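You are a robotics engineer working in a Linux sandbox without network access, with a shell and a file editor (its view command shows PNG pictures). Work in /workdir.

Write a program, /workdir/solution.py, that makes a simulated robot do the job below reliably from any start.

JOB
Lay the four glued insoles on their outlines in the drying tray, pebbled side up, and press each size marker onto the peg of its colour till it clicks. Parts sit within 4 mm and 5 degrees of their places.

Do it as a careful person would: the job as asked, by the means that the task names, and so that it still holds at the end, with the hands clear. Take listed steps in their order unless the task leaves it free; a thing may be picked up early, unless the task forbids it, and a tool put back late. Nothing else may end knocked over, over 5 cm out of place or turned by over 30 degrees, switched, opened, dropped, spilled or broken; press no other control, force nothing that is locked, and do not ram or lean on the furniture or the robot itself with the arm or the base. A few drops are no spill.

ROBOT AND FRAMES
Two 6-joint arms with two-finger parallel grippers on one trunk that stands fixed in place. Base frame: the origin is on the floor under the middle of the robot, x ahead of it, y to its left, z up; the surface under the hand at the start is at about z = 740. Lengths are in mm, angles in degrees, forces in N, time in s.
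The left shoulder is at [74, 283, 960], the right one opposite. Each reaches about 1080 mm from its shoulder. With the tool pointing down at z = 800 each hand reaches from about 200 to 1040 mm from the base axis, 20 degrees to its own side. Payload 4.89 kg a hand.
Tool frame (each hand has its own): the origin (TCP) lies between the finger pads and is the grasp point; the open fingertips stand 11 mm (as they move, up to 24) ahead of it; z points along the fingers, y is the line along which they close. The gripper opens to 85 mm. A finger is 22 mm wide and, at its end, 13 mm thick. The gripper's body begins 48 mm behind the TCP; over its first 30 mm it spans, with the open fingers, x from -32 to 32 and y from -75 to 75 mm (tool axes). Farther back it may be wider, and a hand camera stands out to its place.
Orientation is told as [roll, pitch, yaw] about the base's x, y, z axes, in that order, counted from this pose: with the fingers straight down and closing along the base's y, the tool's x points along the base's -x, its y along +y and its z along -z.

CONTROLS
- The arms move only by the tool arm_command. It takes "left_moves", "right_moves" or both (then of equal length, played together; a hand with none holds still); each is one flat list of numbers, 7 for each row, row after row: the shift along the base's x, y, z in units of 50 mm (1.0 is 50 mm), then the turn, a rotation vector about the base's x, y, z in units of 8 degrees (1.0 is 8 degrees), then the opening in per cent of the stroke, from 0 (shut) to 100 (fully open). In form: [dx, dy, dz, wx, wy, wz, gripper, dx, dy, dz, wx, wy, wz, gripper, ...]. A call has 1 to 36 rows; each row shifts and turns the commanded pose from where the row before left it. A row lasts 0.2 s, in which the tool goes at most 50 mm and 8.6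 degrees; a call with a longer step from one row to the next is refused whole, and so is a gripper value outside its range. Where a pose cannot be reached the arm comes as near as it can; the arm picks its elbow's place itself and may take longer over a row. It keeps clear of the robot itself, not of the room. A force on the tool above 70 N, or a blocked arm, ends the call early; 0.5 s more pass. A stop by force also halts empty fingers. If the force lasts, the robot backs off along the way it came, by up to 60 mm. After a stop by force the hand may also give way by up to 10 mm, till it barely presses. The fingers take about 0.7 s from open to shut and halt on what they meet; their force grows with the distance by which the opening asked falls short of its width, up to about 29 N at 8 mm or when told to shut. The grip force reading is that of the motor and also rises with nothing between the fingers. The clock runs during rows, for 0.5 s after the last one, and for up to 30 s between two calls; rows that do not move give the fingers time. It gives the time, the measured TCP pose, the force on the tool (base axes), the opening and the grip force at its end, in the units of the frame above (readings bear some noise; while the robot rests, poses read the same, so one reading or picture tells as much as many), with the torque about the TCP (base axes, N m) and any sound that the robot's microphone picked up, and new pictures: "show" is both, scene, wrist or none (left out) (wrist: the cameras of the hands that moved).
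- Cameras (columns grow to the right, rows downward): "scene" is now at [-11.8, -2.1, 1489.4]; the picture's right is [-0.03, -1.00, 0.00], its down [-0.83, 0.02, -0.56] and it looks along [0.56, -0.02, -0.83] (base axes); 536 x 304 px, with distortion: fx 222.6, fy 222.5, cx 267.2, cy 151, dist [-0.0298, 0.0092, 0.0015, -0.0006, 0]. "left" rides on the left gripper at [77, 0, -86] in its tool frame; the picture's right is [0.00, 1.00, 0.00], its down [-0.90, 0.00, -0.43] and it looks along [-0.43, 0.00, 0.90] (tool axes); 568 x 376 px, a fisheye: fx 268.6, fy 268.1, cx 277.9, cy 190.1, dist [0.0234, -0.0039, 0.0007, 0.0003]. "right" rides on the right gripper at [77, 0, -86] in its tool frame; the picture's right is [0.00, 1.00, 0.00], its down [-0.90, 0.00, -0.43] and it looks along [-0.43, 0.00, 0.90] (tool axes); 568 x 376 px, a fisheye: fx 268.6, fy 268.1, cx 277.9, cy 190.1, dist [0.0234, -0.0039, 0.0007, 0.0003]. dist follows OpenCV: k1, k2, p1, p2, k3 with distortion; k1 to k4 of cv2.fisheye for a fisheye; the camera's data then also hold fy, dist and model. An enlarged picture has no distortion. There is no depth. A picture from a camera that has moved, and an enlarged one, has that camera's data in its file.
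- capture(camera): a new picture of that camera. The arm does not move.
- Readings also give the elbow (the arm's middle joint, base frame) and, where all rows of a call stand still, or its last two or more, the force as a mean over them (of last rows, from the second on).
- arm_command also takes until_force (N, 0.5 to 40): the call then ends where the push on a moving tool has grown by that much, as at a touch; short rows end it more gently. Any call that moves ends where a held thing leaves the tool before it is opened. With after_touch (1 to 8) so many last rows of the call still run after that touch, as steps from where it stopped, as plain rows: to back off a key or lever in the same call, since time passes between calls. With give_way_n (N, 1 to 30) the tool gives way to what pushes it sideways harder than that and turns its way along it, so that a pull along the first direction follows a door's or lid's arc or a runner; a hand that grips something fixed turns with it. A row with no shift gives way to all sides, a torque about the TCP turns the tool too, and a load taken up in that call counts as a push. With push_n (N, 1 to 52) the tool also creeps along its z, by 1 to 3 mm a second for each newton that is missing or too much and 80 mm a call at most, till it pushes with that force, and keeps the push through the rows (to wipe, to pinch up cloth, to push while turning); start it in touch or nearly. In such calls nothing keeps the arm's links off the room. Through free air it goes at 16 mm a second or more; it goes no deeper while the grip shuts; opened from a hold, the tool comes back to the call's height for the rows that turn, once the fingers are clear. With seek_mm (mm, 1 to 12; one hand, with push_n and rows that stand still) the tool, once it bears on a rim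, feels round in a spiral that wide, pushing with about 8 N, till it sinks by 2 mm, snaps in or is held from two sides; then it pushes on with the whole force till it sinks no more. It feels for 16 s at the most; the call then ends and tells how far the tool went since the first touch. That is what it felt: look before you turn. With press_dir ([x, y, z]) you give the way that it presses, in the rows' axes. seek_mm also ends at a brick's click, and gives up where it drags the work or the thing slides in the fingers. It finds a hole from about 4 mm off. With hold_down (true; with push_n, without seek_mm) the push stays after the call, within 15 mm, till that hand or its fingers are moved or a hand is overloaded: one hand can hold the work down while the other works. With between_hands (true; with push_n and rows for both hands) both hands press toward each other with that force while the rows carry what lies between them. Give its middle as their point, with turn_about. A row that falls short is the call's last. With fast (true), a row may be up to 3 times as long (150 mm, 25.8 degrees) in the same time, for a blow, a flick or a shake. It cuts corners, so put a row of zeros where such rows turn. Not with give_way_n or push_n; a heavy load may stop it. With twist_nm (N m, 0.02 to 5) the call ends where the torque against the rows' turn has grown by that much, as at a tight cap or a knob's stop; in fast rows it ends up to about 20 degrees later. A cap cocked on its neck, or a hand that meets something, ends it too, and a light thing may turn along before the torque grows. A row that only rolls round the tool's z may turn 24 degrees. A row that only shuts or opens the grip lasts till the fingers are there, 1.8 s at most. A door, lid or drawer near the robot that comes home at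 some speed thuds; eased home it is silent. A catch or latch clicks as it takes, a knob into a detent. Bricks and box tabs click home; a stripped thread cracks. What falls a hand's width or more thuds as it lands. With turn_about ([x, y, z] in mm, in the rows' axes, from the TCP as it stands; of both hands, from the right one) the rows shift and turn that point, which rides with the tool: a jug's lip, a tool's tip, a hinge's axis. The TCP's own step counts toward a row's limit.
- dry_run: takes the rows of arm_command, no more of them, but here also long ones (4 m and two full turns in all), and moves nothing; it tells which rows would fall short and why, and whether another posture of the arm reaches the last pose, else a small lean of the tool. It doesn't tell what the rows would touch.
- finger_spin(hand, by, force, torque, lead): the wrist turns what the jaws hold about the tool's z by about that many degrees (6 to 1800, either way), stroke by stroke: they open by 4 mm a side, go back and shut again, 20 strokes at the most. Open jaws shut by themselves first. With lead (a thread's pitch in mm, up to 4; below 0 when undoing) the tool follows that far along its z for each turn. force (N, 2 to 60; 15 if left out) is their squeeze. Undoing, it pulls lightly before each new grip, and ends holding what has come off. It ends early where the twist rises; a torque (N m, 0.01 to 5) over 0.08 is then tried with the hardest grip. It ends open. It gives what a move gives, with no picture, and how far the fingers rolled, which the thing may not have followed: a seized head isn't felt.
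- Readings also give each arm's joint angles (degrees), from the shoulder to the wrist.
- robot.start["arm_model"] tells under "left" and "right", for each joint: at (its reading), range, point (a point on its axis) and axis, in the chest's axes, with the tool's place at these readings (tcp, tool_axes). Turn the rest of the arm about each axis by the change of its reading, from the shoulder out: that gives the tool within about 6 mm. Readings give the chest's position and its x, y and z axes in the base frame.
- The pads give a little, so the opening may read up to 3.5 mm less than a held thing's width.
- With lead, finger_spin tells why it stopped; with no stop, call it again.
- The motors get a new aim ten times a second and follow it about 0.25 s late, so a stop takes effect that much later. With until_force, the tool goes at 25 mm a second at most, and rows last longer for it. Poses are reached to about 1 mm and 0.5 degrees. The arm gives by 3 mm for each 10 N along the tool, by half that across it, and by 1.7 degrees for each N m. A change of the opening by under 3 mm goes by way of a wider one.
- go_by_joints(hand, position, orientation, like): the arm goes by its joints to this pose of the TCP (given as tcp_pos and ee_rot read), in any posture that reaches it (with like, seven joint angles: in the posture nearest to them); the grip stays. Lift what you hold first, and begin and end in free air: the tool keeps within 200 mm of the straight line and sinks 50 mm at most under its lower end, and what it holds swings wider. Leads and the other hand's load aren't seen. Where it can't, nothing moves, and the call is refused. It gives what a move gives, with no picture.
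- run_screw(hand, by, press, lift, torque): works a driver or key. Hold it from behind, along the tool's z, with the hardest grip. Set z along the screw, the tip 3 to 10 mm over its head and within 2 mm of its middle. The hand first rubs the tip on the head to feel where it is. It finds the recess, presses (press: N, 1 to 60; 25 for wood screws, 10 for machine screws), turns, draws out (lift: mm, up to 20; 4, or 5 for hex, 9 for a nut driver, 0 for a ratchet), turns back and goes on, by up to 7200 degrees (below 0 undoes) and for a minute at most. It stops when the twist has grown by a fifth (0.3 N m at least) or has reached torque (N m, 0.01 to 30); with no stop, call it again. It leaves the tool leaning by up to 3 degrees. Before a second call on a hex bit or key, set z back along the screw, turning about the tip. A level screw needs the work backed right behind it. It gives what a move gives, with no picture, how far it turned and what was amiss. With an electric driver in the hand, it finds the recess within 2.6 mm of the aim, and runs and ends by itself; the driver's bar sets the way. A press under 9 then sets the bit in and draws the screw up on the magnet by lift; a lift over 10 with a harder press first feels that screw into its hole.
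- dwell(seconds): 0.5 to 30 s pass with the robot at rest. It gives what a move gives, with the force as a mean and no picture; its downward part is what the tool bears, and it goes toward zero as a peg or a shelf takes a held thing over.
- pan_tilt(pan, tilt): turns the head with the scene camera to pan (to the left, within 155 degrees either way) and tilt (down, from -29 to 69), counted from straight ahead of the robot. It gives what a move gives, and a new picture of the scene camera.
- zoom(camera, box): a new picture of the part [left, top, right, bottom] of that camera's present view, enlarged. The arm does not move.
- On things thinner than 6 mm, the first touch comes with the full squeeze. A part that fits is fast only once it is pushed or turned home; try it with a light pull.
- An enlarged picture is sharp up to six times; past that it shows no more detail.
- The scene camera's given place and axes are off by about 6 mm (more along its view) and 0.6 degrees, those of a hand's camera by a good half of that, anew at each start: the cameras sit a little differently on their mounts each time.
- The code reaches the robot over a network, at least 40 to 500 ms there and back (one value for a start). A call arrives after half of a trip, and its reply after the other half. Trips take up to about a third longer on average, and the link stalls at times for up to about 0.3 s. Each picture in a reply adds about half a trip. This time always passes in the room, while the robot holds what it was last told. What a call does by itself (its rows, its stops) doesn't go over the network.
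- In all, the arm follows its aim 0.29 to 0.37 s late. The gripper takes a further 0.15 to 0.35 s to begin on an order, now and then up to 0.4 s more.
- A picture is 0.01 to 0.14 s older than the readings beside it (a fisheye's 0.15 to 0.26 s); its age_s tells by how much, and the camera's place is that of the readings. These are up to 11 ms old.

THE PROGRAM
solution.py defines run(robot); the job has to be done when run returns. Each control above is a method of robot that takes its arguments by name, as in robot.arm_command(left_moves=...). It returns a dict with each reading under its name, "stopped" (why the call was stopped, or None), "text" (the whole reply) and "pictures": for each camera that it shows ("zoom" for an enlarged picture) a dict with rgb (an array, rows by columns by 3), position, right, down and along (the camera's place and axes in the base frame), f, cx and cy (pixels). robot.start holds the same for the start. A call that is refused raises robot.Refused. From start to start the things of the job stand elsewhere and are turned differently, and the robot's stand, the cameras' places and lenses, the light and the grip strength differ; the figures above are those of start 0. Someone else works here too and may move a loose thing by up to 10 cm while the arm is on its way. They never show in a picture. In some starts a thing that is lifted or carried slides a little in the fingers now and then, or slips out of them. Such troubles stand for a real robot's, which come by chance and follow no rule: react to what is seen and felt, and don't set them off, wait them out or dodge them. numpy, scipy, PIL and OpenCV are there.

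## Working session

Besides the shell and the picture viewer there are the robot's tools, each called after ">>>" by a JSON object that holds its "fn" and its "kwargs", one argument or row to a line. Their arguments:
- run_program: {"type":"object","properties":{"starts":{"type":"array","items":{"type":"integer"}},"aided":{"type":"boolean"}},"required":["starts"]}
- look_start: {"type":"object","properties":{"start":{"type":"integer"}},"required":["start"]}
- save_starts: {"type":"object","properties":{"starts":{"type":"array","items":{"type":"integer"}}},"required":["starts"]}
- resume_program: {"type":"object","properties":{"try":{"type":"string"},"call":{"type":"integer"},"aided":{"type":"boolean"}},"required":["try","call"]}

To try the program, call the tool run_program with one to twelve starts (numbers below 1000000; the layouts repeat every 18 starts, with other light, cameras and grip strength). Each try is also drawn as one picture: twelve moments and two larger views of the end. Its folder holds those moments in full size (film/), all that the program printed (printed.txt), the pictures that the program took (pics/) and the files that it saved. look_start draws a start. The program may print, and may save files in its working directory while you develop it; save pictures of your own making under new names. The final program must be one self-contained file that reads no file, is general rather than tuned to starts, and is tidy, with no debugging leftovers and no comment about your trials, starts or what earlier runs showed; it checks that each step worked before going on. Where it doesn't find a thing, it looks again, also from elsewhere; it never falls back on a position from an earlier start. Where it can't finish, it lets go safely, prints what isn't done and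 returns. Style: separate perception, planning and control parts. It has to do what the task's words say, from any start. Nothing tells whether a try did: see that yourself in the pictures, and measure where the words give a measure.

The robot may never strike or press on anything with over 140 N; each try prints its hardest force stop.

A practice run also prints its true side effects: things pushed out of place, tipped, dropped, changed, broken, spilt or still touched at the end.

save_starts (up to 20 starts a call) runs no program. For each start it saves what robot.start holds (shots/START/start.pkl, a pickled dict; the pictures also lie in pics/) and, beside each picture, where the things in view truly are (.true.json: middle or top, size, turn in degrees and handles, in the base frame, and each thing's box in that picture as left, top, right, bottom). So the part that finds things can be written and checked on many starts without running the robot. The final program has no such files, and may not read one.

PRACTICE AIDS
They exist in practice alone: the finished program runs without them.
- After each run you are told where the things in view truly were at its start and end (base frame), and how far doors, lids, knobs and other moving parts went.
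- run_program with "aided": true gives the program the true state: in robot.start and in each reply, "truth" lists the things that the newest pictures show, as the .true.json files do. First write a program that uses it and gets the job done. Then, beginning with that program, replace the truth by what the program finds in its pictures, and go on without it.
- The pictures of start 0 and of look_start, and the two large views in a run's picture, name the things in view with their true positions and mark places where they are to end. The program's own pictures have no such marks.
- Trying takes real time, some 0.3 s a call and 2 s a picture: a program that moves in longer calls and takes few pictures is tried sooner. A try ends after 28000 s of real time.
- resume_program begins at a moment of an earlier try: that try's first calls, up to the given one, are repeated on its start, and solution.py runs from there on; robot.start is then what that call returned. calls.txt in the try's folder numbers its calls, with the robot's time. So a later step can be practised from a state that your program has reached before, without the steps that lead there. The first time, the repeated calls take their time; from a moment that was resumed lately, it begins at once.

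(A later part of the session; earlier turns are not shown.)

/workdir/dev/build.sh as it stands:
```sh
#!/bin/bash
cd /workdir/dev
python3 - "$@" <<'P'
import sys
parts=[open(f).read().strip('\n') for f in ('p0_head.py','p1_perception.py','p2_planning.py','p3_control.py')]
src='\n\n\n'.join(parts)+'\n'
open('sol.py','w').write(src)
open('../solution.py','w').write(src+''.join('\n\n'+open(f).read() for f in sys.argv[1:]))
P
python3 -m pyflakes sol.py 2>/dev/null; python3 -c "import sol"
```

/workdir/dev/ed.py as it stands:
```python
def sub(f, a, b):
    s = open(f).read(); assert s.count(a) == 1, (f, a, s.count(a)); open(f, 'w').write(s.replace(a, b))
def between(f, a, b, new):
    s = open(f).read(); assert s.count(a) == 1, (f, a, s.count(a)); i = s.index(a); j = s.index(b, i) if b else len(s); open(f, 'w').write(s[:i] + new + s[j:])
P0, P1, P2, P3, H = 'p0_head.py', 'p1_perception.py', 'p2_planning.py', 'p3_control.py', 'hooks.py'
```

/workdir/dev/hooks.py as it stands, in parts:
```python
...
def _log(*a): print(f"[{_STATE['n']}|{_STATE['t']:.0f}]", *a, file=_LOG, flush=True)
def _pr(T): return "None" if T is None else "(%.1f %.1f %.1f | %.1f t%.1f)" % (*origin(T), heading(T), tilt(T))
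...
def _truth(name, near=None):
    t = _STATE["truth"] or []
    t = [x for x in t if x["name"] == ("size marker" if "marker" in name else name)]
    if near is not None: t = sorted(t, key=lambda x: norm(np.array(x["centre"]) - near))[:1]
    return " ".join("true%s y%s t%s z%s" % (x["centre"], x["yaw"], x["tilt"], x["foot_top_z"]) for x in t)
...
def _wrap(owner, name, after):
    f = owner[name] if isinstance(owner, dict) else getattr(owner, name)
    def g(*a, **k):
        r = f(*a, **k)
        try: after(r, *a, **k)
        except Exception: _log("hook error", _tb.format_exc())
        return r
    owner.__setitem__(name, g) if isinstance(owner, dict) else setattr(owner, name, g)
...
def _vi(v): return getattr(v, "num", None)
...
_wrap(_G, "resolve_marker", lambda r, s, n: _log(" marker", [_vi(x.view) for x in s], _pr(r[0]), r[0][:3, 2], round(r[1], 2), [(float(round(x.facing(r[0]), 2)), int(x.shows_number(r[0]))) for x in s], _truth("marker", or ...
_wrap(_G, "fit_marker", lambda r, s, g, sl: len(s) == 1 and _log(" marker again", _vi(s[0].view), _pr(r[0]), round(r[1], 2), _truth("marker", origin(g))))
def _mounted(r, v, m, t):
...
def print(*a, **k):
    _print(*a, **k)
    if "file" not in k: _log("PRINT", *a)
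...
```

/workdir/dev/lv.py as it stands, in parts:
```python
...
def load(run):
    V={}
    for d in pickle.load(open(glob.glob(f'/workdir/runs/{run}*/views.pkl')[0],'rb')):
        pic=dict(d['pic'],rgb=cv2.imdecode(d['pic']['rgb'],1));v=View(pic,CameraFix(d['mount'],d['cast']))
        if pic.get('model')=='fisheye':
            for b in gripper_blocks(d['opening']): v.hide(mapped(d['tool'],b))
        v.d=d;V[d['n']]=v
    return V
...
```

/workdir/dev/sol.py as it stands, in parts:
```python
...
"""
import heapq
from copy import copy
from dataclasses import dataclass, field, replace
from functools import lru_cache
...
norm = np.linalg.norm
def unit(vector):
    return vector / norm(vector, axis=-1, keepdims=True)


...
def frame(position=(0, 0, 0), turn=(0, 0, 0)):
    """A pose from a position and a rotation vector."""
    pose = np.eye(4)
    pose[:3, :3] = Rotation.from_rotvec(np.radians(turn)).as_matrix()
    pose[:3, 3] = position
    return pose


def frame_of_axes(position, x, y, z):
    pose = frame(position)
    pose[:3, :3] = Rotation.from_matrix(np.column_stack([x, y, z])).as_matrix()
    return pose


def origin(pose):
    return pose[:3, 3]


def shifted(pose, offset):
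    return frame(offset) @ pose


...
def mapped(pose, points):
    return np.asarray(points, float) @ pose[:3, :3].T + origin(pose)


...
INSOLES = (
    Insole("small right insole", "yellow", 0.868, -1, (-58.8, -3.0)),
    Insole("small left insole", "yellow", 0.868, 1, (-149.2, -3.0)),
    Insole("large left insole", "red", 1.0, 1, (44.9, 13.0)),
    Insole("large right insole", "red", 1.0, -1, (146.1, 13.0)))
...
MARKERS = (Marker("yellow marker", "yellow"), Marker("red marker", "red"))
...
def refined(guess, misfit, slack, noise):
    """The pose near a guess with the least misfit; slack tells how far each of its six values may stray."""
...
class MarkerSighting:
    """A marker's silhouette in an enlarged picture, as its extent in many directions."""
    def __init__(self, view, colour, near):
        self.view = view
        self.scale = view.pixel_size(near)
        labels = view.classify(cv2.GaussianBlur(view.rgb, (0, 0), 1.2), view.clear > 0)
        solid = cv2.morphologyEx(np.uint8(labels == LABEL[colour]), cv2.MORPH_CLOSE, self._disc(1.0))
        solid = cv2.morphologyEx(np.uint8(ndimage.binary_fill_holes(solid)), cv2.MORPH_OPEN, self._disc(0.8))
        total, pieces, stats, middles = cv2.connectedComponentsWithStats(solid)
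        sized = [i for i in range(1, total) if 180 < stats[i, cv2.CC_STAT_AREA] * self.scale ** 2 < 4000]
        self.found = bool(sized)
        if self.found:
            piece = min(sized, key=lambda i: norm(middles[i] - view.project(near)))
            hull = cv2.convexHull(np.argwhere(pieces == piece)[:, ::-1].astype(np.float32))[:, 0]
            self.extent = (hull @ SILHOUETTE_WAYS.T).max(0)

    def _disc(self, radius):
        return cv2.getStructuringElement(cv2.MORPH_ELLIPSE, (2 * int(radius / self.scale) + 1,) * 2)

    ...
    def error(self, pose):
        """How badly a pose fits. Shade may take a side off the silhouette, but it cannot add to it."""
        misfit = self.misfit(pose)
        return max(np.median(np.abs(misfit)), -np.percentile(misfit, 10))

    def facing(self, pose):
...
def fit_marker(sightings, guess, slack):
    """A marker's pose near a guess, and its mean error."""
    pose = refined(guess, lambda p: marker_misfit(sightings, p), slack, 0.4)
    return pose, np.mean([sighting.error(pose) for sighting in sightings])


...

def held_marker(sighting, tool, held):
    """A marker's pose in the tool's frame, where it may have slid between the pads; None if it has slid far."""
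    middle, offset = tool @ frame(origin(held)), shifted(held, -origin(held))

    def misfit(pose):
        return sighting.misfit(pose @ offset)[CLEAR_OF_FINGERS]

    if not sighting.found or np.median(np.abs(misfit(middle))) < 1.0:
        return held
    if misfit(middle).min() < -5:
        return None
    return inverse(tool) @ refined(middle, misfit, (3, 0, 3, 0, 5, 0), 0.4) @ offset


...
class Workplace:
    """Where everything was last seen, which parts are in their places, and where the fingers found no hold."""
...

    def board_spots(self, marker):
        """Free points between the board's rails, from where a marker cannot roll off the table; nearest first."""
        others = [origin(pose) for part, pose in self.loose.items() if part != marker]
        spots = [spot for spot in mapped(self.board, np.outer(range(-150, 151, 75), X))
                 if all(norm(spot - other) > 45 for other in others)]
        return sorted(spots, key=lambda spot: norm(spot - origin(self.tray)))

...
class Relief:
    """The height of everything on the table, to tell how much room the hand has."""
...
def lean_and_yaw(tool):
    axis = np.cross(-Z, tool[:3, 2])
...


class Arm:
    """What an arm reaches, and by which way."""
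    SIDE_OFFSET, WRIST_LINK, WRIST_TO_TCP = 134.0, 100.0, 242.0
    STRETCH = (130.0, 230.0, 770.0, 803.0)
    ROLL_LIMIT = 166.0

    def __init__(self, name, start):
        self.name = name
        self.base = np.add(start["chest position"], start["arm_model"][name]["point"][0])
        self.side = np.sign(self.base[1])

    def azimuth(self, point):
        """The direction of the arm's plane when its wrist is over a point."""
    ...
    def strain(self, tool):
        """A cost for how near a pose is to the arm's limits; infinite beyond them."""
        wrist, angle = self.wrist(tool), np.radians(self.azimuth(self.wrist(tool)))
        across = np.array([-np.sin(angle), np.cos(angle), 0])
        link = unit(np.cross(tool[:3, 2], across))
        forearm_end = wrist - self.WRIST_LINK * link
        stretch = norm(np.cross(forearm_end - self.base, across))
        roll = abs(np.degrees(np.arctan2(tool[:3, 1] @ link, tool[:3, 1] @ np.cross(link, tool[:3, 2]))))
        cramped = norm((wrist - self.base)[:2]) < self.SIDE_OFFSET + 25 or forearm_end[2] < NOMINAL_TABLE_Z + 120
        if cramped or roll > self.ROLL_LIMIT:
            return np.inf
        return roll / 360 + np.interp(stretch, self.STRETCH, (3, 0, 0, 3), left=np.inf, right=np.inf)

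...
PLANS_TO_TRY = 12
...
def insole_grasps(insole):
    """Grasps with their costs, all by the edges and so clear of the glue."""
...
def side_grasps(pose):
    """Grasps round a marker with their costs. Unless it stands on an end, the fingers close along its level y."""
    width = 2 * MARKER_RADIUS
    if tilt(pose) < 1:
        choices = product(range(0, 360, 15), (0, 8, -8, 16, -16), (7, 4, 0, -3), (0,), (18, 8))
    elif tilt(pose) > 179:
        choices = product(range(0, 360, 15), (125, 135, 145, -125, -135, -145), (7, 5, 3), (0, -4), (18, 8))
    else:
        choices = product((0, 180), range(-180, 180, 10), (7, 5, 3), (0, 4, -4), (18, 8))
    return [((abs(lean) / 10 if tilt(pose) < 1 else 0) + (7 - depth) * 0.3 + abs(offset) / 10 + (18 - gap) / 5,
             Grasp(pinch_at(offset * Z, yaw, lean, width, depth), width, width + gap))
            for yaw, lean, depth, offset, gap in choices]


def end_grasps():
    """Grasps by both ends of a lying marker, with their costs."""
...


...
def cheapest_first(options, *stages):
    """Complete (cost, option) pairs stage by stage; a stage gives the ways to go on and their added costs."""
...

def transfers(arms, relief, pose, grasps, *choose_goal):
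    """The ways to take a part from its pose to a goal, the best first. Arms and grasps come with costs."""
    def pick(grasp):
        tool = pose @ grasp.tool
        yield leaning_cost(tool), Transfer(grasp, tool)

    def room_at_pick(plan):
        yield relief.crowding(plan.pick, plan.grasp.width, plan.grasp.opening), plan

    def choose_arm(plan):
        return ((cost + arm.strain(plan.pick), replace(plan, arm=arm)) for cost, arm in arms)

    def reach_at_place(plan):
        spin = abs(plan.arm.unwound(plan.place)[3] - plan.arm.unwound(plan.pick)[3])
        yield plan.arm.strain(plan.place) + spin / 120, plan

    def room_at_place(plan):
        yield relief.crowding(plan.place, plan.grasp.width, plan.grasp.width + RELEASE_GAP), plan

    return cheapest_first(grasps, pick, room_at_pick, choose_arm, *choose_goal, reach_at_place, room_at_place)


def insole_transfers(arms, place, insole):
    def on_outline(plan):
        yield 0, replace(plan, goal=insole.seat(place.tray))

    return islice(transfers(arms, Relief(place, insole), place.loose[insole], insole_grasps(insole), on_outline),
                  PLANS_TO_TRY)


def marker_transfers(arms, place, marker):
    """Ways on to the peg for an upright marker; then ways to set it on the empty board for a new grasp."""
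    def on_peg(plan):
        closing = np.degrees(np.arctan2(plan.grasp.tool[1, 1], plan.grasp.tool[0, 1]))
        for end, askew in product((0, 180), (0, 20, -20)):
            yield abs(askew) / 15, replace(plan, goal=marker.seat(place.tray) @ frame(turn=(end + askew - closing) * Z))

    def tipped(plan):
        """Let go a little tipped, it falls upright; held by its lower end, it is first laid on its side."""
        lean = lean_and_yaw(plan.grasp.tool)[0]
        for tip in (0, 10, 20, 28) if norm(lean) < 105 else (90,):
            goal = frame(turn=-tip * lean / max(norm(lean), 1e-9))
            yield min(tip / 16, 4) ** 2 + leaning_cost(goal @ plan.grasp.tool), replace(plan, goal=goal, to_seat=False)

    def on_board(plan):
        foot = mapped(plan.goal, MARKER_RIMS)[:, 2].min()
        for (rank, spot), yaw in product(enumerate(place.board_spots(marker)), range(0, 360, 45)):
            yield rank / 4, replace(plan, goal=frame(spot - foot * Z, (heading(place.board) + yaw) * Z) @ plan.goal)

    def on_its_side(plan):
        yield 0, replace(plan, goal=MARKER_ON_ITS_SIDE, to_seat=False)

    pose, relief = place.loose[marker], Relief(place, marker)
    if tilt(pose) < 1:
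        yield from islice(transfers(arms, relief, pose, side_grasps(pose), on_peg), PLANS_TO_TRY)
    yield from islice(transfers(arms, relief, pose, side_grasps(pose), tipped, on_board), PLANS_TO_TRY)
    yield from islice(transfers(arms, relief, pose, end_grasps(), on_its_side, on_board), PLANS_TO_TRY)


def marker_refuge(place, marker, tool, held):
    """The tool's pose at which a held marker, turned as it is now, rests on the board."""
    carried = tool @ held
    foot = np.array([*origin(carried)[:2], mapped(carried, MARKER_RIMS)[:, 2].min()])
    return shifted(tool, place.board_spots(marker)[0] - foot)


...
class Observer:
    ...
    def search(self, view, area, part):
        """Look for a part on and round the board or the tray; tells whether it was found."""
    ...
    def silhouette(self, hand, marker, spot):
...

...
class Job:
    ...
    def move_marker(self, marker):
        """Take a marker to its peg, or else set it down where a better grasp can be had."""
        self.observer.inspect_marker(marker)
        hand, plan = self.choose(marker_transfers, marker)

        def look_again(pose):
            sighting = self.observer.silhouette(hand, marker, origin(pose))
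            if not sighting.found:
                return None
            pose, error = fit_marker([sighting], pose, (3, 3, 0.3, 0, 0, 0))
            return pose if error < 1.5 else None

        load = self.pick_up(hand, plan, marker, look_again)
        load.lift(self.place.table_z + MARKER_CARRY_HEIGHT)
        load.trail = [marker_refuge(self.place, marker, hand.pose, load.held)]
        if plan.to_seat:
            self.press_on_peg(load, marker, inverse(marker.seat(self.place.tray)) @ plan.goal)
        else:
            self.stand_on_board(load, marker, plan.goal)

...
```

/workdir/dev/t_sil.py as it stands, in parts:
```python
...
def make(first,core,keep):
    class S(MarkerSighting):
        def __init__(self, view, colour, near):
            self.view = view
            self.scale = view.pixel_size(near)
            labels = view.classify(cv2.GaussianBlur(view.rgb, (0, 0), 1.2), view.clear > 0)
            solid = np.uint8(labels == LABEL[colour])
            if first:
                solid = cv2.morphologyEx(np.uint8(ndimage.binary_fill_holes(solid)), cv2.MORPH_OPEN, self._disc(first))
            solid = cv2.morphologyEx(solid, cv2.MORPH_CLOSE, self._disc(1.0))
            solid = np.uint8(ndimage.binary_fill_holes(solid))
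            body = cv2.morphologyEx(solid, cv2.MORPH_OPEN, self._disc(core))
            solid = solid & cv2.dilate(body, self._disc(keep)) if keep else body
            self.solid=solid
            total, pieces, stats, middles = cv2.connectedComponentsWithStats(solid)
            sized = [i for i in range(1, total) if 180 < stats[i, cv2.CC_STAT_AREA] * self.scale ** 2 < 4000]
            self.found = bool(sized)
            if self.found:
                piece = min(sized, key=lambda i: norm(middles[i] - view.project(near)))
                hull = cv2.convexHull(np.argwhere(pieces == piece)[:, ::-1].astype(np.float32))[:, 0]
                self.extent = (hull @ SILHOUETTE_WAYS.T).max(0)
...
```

```bash
cd /workdir/dev; mkdir -p bak3; cp p*.py hooks.py bak3/; cat > /tmp/e.py <<'P'
from ed import *
sub(P1,'''        solid = cv2.morphologyEx(np.uint8(ndimage.binary_fill_holes(solid)), cv2.MORPH_OPEN, self._disc(0.8))
''','''        solid = np.uint8(ndimage.binary_fill_holes(solid))
        # The marker's own glow tints the edges next to it, so thin spurs are cut off.
        solid &= cv2.dilate(cv2.morphologyEx(solid, cv2.MORPH_OPEN, self._disc(3.0)), self._disc(0.8))
''')
sub(P1,'''        """How badly a pose fits. Shade may take a side off the silhouette, but it cannot add to it."""
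        misfit = self.misfit(pose)
        return max(np.median(np.abs(misfit)), -np.percentile(misfit, 10))
''','''        """How badly a pose fits. Shade may take a side off the silhouette, but little can be added to it."""
        misfit = self.misfit(pose)
        return max(np.median(np.abs(misfit)), -np.percentile(misfit, 20))
''')
sub(P1,'''def held_marker(''','''def resting_marker(sighting, pose):
    """A marker's pose from one view, if it still rests about where and as it did; else None."""
    if not sighting.found:
        return None
    offset = shifted(pose, -origin(pose))
    pose = refined(frame(origin(pose)), lambda p: sighting.misfit(p @ offset), (3, 3, 0.3, 0, 0, 0), 0.4) @ offset
    return pose if sighting.error(pose) < 1.5 else None


def held_marker(''')
sub(P3,'''            sighting = self.observer.silhouette(hand, marker, origin(pose))
            if not sighting.found:
                return None
            pose, error = fit_marker([sighting], pose, (3, 3, 0.3, 0, 0, 0))
            return pose if error < 1.5 else None
''','''            return resting_marker(self.observer.silhouette(hand, marker, origin(pose)), pose)
''')
sub(P2,'''    STRETCH = (130.0, 230.0, 770.0, 803.0)
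''','''    STRETCH = (178.0, 240.0, 770.0, 803.0)
    OFF_OTHER_SHOULDER = 330.0
''')
sub(P2,'''        if cramped or roll > self.ROLL_LIMIT:
''','''        crossed = norm((wrist - self.base * (1, -1, 1))[:2]) < self.OFF_OTHER_SHOULDER
        if cramped or crossed or roll > self.ROLL_LIMIT:
''')
sub(P2,'''(0, 8, -8, 16, -16), (7, 4, 0, -3)''','''(0, 8, -8, 16, -16, 24, -24, 32, -32), (7, 4, 0, -3)''')
sub(P2,'''    def board_spots(self, marker):
        """Free points between the board's rails, from where a marker cannot roll off the table; nearest first."""
        others = [origin(pose) for part, pose in self.loose.items() if part != marker]
        spots = [spot for spot in mapped(self.board, np.outer(range(-150, 151, 75), X))
                 if all(norm(spot - other) > 45 for other in others)]
''','''    def board_spots(self):
        """Free points between the board's rails, from where a marker cannot roll off the table; nearest first."""
        spots = [spot for spot in mapped(self.board, np.outer(range(-150, 151, 75), X))
                 if all(norm(spot - origin(pose)) > 45 for pose in self.loose.values())]
''')
sub(P2,'enumerate(place.board_spots(marker))','enumerate(place.board_spots())')
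sub(P2,'def marker_refuge(place, marker, tool, held):','def marker_refuge(place, tool, held):')
sub(P2,'place.board_spots(marker)[0]','place.board_spots()[0]')
sub(P3,'marker_refuge(self.place, marker, hand.pose','marker_refuge(self.place, hand.pose')
sub(P2,'''def transfers(arms''','''def varied(plans):
    """The first few plans, with no more than two for each arm and lean, since such plans are refused together."""
    kinds = Counter()
    for plan in islice(plans, 400):
        kind = (plan.arm.name, *np.round(lean_and_yaw(plan.place)[0] / 8))
        kinds[kind] += 1
        if kinds[kind] <= 2:
            yield plan


def transfers(arms''')
sub(P2,'''    return cheapest_first(grasps, pick, room_at_pick, choose_arm, *choose_goal, reach_at_place, room_at_place)
''','''    plans = cheapest_first(grasps, pick, room_at_pick, choose_arm, *choose_goal, reach_at_place, room_at_place)
    return islice(varied(plans), PLANS_TO_TRY)
''')
sub(P2,'''    return islice(transfers(arms, Relief(place, insole), place.loose[insole], insole_grasps(insole), on_outline),
                  PLANS_TO_TRY)
''','''    return transfers(arms, Relief(place, insole), place.loose[insole], insole_grasps(insole), on_outline)
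''')
sub(P2,'''        yield from islice(transfers(arms, relief, pose, side_grasps(pose), on_peg), PLANS_TO_TRY)
    yield from islice(transfers(arms, relief, pose, side_grasps(pose), tipped, on_board), PLANS_TO_TRY)
    yield from islice(transfers(arms, relief, pose, end_grasps(), on_its_side, on_board), PLANS_TO_TRY)
''','''        yield from transfers(arms, relief, pose, side_grasps(pose), on_peg)
    yield from transfers(arms, relief, pose, side_grasps(pose), tipped, on_board)
    yield from transfers(arms, relief, pose, end_grasps(), on_its_side, on_board)
''')
sub(P2,'''    """The first few plans, with no more than two''','''    """The best plans, but no more than two''')
sub(P0,'import heapq\n','import heapq\nfrom collections import Counter\n')
sub(H,'''_wrap(_G, "fit_marker", lambda r, s, g, sl: len(s) == 1 and _log(" marker again", _vi(s[0].view), _pr(r[0]), round(r[1], 2), _truth("marker", origin(g))))''','''_wrap(_G, "resting_marker", lambda r, s, g: _log(" marker again", _vi(s.view), _pr(r), r is not None and round(s.error(r), 2), _truth("marker", origin(g))))''')
P
cp /tmp/e.py e_now.py; python3 e_now.py; ./build.sh
cat > t_f.py <<'P'
from lv import *
for run,n,col,p,z in (('015_start11',189,'yellow',None,None),('014_start11',188,'yellow',None,None),('015_start8',226,'red',None,None),('015_start12',245,'yellow',None,None),('015_start14',203,'red',None,None),('015_start8',148,'yellow',None,None)):
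    import re
    V=load(run)
    for line in open(glob.glob(f'/workdir/runs/{run}*/log.txt')[0]):
        m=re.search(r'^\[(\d+).* marker \[([\d, ]+)\] \(([-\d.]+) ([-\d.]+) ([-\d.]+) .*?\) \[(.*?)\]',line)
        if m and int(m.group(1))<n:
            p=np.array([float(m.group(i)) for i in (3,4,5)]); z=unit(np.array([float(x) for x in m.group(6).split()]))
    x=unit(np.cross((0.3,0.9,0.1),z)); pose=frame_of_axes(p,x,np.cross(z,x),z)
    s=MarkerSighting(V[n],col,p); r=resting_marker(s,pose)
    print(run,p,r is not None and (origin(r)-p,s.error(r)), s.found and s.misfit(pose).round(1))
P
python3 t_f.py
cat > t_plan.py <<'P'
from lv import *
import json,time
for s in [int(a) for a in sys.argv[1:]]:
    st=pickle.load(open(f'/workdir/shots/{s}/start.pkl','rb'))
    T={}
    for f in glob.glob(f'/workdir/shots/{s}/pics/*.true.json'):
        j=json.load(open(f))
        for t in (j if isinstance(j,list) else j['things']): T[(t['name'],tuple(np.round(t['centre'])))]=t
    g=lambda n:[t for t in T.values() if t['name']==n]
    tr=g('drying tray')[0]; bo=g('insole board')[0]
    place=Workplace(tray=frame((*tr['centre'][:2],746),tr['yaw']*Z),board=frame((*bo['centre'][:2],748),bo['yaw']*Z))
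    arms=[(0,Arm('right',st)),(3,Arm('left',st))]
    for i in INSOLES: t=g(i.name)[0]; place.loose[i]=frame((*t['centre'][:2],760),t['yaw']*Z)
    for m,t in zip(MARKERS,g('size marker')): place.loose[m]=frame(t['centre'])
    def tl(T): l,y=lean_and_yaw(T); return '(%.0f %.0f %.0f y%.0f l%.0f,%.0f)'%(*origin(T),y,*l[:2])
    for part in INSOLES+MARKERS:
        t0=time.time(); gen=(insole_transfers if part in INSOLES else marker_transfers)(arms,place,part); p=next(gen,None); t1=time.time()
        rest=list(islice(gen,11))
        print(s,part.name,p and (p.arm.name,tl(p.pick),tl(p.place),p.to_seat),'%.1f %.1f'%(t1-t0,time.time()-t1),[q.arm.name[0]+'%.0f'%norm(lean_and_yaw(q.place)[0])+('' if q.to_seat else '*') for q in rest])
        del place.loose[part]; place.done.add(part)
P
python3 t_plan.py 4 16 17 0 9 14 15
```

```text
015_start11 [356.  376.1 752.5] (array([-0.37,  0.49, -0.36]), np.float64(0.19504771544616595)) [-0.1 -0.2 -0.2 -0.3 -0.4 -0.2 -0.1  0.1  0.2  0.   0.2  0.4  0.5  0.5  0.5  0.5  0.4  0.3  0.5  0.6  0.8  0.8  0.8  0.7  0.5  0.3  0.3  0.2  0.   0.1  0.1  0.1]
014_start11 [356.  376.2 752.9] (array([-0.73,  0.01, -0.45]), np.float64(0.26794606081325567)) [-0.4 -0.5 -0.4 -0.3 -0.2 -0.   0.2  0.5  0.7  0.6  0.9  1.1  1.2  1.2  1.1  1.   0.8  0.6  0.7  0.8  0.8  0.7  0.5  0.4  0.1 -0.2 -0.3 -0.4 -0.5 -0.4 -0.4 -0.4]
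015_start8 [379.7 245.9 752.8] (array([-0.22,  0.39, -0.42]), np.float64(0.30099547099735674)) [ 0.7  0.4  0.1 -0.  -0.2 -0.1 -0.   0.1  0.1  0.7  0.7  0.7  0.7  0.6  0.4  0.2 -0.4  0.4  0.6  0.7  0.8  0.7  0.7  0.6  0.4  0.4  0.3  0.1 -0.1 -0.   0.   0.2]
015_start12 [400.7 143.5 751.8] (array([-0.25,  0.48,  0.17]), np.float64(0.7728302292148312)) [-0.2 -1.  -1.5 -1.7 -1.5 -1.   0.   0.4  0.5  0.6  0.5 -0.4 -0.8 -0.8 -0.5  0.   0.8  0.6  0.4  0.2  0.2  0.  -0.1 -0.2 -0.2 -0.4 -0.4 -0.5 -0.5 -0.5 -0.4 -0.3]
015_start14 [357.6 132.4 755.1] (array([ 0.84,  0.24, -0.49]), np.float64(0.372520667830321)) [-0.2 -0.1 -0.  -0.   0.   0.   0.   0.1  0.2  0.2  0.2  0.3  0.4  0.4  0.4  0.5  0.3  0.2  1.   1.8  2.4  2.9  3.1  3.4  3.3  2.7  2.2  1.9  1.8  1.5  0.7 -0.1]
015_start8 [415.2 199.9 760.2] False False
4 small right insole ('right', '(408 27 778 y-4 l-0,-0)', '(382 -203 771 y-3 l-0,-0)', True) 0.2 0.4 ['r0', 'r8', 'r8', 'r8', 'r8', 'l0', 'r15', 'r15', 'l0', 'l8', 'r15']
4 small left insole ('right', '(400 239 778 y1 l0,-0)', '(382 -105 771 y4 l0,-0)', True) 0.2 0.4 ['r8', 'r8', 'r0', 'r8', 'r8', 'r15', 'l0', 'r15', 'r15', 'l8', 'l0']
4 large left insole ('right', '(400 136 776 y5 l0,-0)', '(394 -298 769 y3 l0,-0)', True) 0.2 0.4 ['r0', 'r8', 'r8', 'r15', 'l0', 'r15', 'r8', 'r8', 'l0', 'l8', 'l8']
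4 large right insole ('right', '(390 336 776 y-3 l0,8)', '(384 -408 769 y-4 l1,8)', True) 0.2 1.1 ['r0', 'r8', 'r0', 'r15', 'r15', 'l0', 'l0', 'l8', 'l8', 'l15', 'l15']
4 yellow marker ('right', '(237 139 768 y0 l0,-0)', '(287 -154 780 y0 l0,-0)', True) 0.3 1.8 ['r0', 'r8', 'r8', 'r16', 'r16', 'r8', 'r8', 'r24', 'r24', 'l8', 'l0']
4 red marker ('right', '(280 35 777 y0 l0,24)', '(295 -354 781 y0 l0,24)', True) 2.4 4.0 ['r24', 'r16', 'r16', 'r32', 'r32', 'r16', 'r16', 'r24', 'r24', 'r16', 'r16']
16 small right insole ('right', '(408 -73 778 y-4 l-0,-0)', '(403 -299 771 y-0 l-0,-0)', True) 0.1 0.4 ['r0', 'r8', 'r8', 'r8', 'r15', 'l0', 'r8', 'r15', 'l0', 'l8', 'l8']
16 small left insole ('right', '(400 139 778 y1 l0,-0)', '(398 -201 771 y6 l0,-0)', True) 0.0 0.3 ['r8', 'r8', 'r0', 'r8', 'r8', 'r15', 'l0', 'r15', 'r15', 'l8', 'l8']
16 large left insole ('right', '(400 36 776 y5 l0,-0)', '(420 -393 769 y6 l0,-0)', True) 0.1 0.6 ['r0', 'r8', 'r8', 'r15', 'r8', 'r15', 'r8', 'l0', 'l0', 'l8', 'l8']
16 large right insole ('right', '(400 235 778 y-2 l-0,-0)', '(426 -504 771 y0 l-0,-0)', True) 0.1 1.3 ['r0', 'r8', 'r8', 'r8', 'r8', 'r15', 'r15', 'r15', 'r15']
16 yellow marker ('right', '(243 -73 768 y0 l0,8)', '(308 -254 780 y3 l-0,8)', True) 0.6 2.7 ['r16', 'r8', 'r16', 'r24', 'r24', 'r0', 'r0', 'l16', 'l16', 'r32', 'r32']
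16 red marker ('right', '(267 123 778 y0 l0,16)', '(323 -454 786 y3 l-1,16)', True) 2.0 2.5 ['r16', 'r24', 'r24', 'r8', 'r8', 'r16', 'r16', 'r16', 'r16', 'r32', 'r24']
17 small right insole ('right', '(458 27 778 y-4 l-0,-0)', '(421 -199 771 y-0 l-0,-0)', True) 0.1 0.3 ['r0', 'r8', 'r8', 'r8', 'r8', 'l0', 'r15', 'r15', 'r15', 'r15', 'l0']
17 small left insole ('right', '(450 239 778 y1 l0,-0)', '(416 -101 771 y6 l0,-0)', True) 0.0 0.4 ['r8', 'r8', 'r0', 'r8', 'r8', 'r15', 'r15', 'l0', 'r15', 'r15', 'l8']
17 large left insole ('right', '(450 136 776 y5 l0,-0)', '(438 -293 769 y6 l0,-0)', True) 0.0 0.4 ['r0', 'r8', 'r8', 'r8', 'r8', 'r15', 'l0', 'r15', 'l0', 'l8', 'l8']
17 large right insole ('right', '(450 335 778 y-2 l-0,-0)', '(444 -404 771 y0 l-0,-0)', True) 0.1 0.8 ['r0', 'r8', 'r8', 'r8', 'r8', 'r15', 'r15', 'r15', 'r15', 'l8', 'l8']
17 yellow marker ('right', '(297 148 768 y0 l0,-0)', '(324 -155 780 y3 l0,-0)', True) 0.3 1.6 ['r0', 'r8', 'r8', 'r8', 'r8', 'r16', 'l0', 'r16', 'l0', 'r24', 'l8']
17 red marker ('right', '(295 206 770 y0 l0,16)', '(340 -354 782 y3 l-1,16)', True) 0.7 1.6 ['r16', 'r8', 'r8', 'r24', 'r24', 'r16', 'r16', 'r16', 'r16', 'l16', 'l16']
0 small right insole ('right', '(508 77 778 y-4 l-0,-0)', '(507 -143 771 y-3 l-0,-0)', True) 0.1 0.3 ['r0', 'r8', 'r8', 'r8', 'r8', 'l0', 'r15', 'r15', 'r15', 'r15', 'l0']
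0 small left insole ('right', '(500 289 778 y1 l0,-0)', '(505 -44 771 y4 l0,-0)', True) 0.0 0.3 ['r8', 'r8', 'r0', 'r8', 'r8', 'r15', 'r15', 'l0', 'r15', 'r15', 'l8']
0 large left insole ('right', '(500 186 776 y5 l0,-0)', '(520 -237 769 y4 l0,-0)', True) 0.0 0.3 ['r0', 'r8', 'r8', 'r8', 'r8', 'r15', 'l0', 'r15', 'r15', 'r15', 'l0']
0 large right insole ('right', '(498 385 776 y-2 l-0,-8)', '(520 -348 769 y-2 l-0,-8)', True) 0.2 0.8 ['r15', 'r8', 'l8', 'r15', 'l0', 'l8', 'l0', 'l15', 'l15', 'l8', 'r0']
0 yellow marker ('right', '(339 93 768 y0 l0,-0)', '(411 -95 780 y1 l0,-0)', True) 0.3 0.9 ['r0', 'r8', 'r8', 'r8', 'r8', 'r16', 'r16', 'r16', 'r16', 'l0', 'l0']
0 red marker ('right', '(382 275 776 y0 l0,-0)', '(415 -295 780 y1 l0,-0)', True) 0.3 2.4 ['r0', 'r8', 'r8', 'r16', 'r16', 'r8', 'r8', 'l0', 'l0', 'r0*', 'r0*']
9 small right insole ('right', '(608 -73 778 y-4 l-0,-0)', '(587 -291 771 y-3 l-0,-0)', True) 0.1 0.3 ['r0', 'r8', 'r8', 'r8', 'r8', 'r15', 'r15', 'r15', 'r15', 'l0', 'l0']
9 small left insole ('right', '(600 139 778 y1 l0,-0)', '(587 -193 771 y4 l0,-0)', True) 0.0 0.4 ['r8', 'r8', 'r0', 'r8', 'r8', 'r15', 'r15', 'r15', 'l0', 'r15', 'l8']
9 large left insole ('right', '(600 36 776 y5 l0,-0)', '(599 -386 769 y3 l0,-0)', True) 0.0 1.5 ['r0', 'r8', 'r8', 'r8', 'r8', 'r15', 'r15', 'r15', 'r15']
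9 large right insole ('right', '(600 235 778 y-2 l-0,-0)', '(599 -497 771 y-3 l-0,-0)', True) 0.1 1.2 ['r0', 'r8', 'r8', 'r8', 'r8', 'r15', 'r15', 'r15', 'r15']
9 yellow marker ('right', '(445 264 768 y0 l0,-0)', '(492 -242 780 y0 l0,-0)', True) 0.4 0.7 ['r0', 'r8', 'r8', 'r8', 'r8', 'r16', 'r16', 'r16', 'r16', 'l0', 'l0']
9 red marker ('right', '(486 130 776 y0 l0,-0)', '(492 -442 780 y0 l0,-0)', True) 0.4 2.2 ['r0', 'r8', 'r8', 'r8', 'r8', 'r16', 'r16', 'r16', 'r16', 'r0*', 'r0*']
14 small right insole ('right', '(508 -123 778 y-4 l-0,-0)', '(564 -510 771 y180 l0,0)', True) 0.1 1.7 ['r0', 'r8', 'r8', 'r8', 'r8', 'r15', 'r15', 'r15', 'r15']
14 small left insole ('right', '(500 89 778 y1 l0,-0)', '(569 -608 771 y-174 l-0,0)', True) 0.1 1.7 ['r0', 'r8', 'r8', 'r8', 'r8', 'r15', 'r15', 'r15', 'r15']
14 large left insole ('right', '(500 -14 776 y4 l0,-0)', '(547 -416 769 y-174 l-0,0)', True) 0.1 1.4 ['r0', 'r8', 'r8', 'r8', 'r8', 'r15', 'r15', 'r15', 'r15']
14 large right insole ('right', '(498 185 776 y178 l-0,-8)', '(544 -305 769 y0 l0,8)', True) 0.2 0.6 ['r0', 'r0', 'r8', 'r8', 'r8', 'r15', 'l0', 'r15', 'l0', 'r15', 'r15']
14 yellow marker ('right', '(419 -196 768 y75 l0,-0)', '(661 -554 780 y3 l0,-0)', True) 0.4 2.0 ['r0', 'r8', 'r8', 'r8', 'r8', 'r16', 'r16', 'r16', 'r16', 'r24', 'r24']
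14 red marker ('right', '(357 133 775 y0 l0,-0)', '(651 -355 783 y3 l0,-0)', True) 0.3 0.8 ['r0', 'r8', 'r8', 'r16', 'r16', 'r8', 'r8', 'r24', 'r16', 'r24', 'r16']
15 small right insole ('right', '(575 -59 778 y177 l0,0)', '(604 -402 771 y-4 l-0,-0)', True) 0.1 1.0 ['r0', 'r8', 'r8', 'r8', 'r8', 'r15', 'r15', 'r15', 'r15']
15 small left insole ('right', '(564 153 778 y2 l0,-0)', '(604 -500 771 y-177 l-0,0)', True) 0.1 1.4 ['r0', 'r8', 'r8', 'r8', 'r8', 'r15', 'r15', 'r15', 'r15']
15 large left insole ('right', '(565 51 776 y-175 l-0,0)', '(592 -307 769 y3 l0,-0)', True) 0.1 0.8 ['r0', 'r8', 'r8', 'r8', 'r8', 'r15', 'r15', 'r15', 'r15', 'l8', 'l8']
15 large right insole ('right', '(563 249 778 y179 l0,0)', '(592 -196 771 y-3 l-0,-0)', True) 0.3 0.5 ['r0', 'r8', 'r8', 'r8', 'r8', 'r15', 'r15', 'l0', 'r15', 'l0', 'r15']
15 yellow marker ('right', '(455 -79 776 y0 l0,-0)', '(699 -451 780 y0 l0,-0)', True) 0.4 2.7 ['r0', 'r8', 'r8', 'r8', 'r8', 'r16', 'r16', 'r16', 'r16', 'r0*', 'r0*']
15 red marker ('right', '(408 252 768 y0 l0,-0)', '(699 -252 780 y0 l0,-0)', True) 0.3 1.6 ['r0', 'r8', 'r8', 'r8', 'r8', 'r16', 'r16', 'r16', 'r16', 'r24', 'r24']
```

```bash
cd /workdir/dev; ./build.sh hooks.py
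```

```text
(no output)
```

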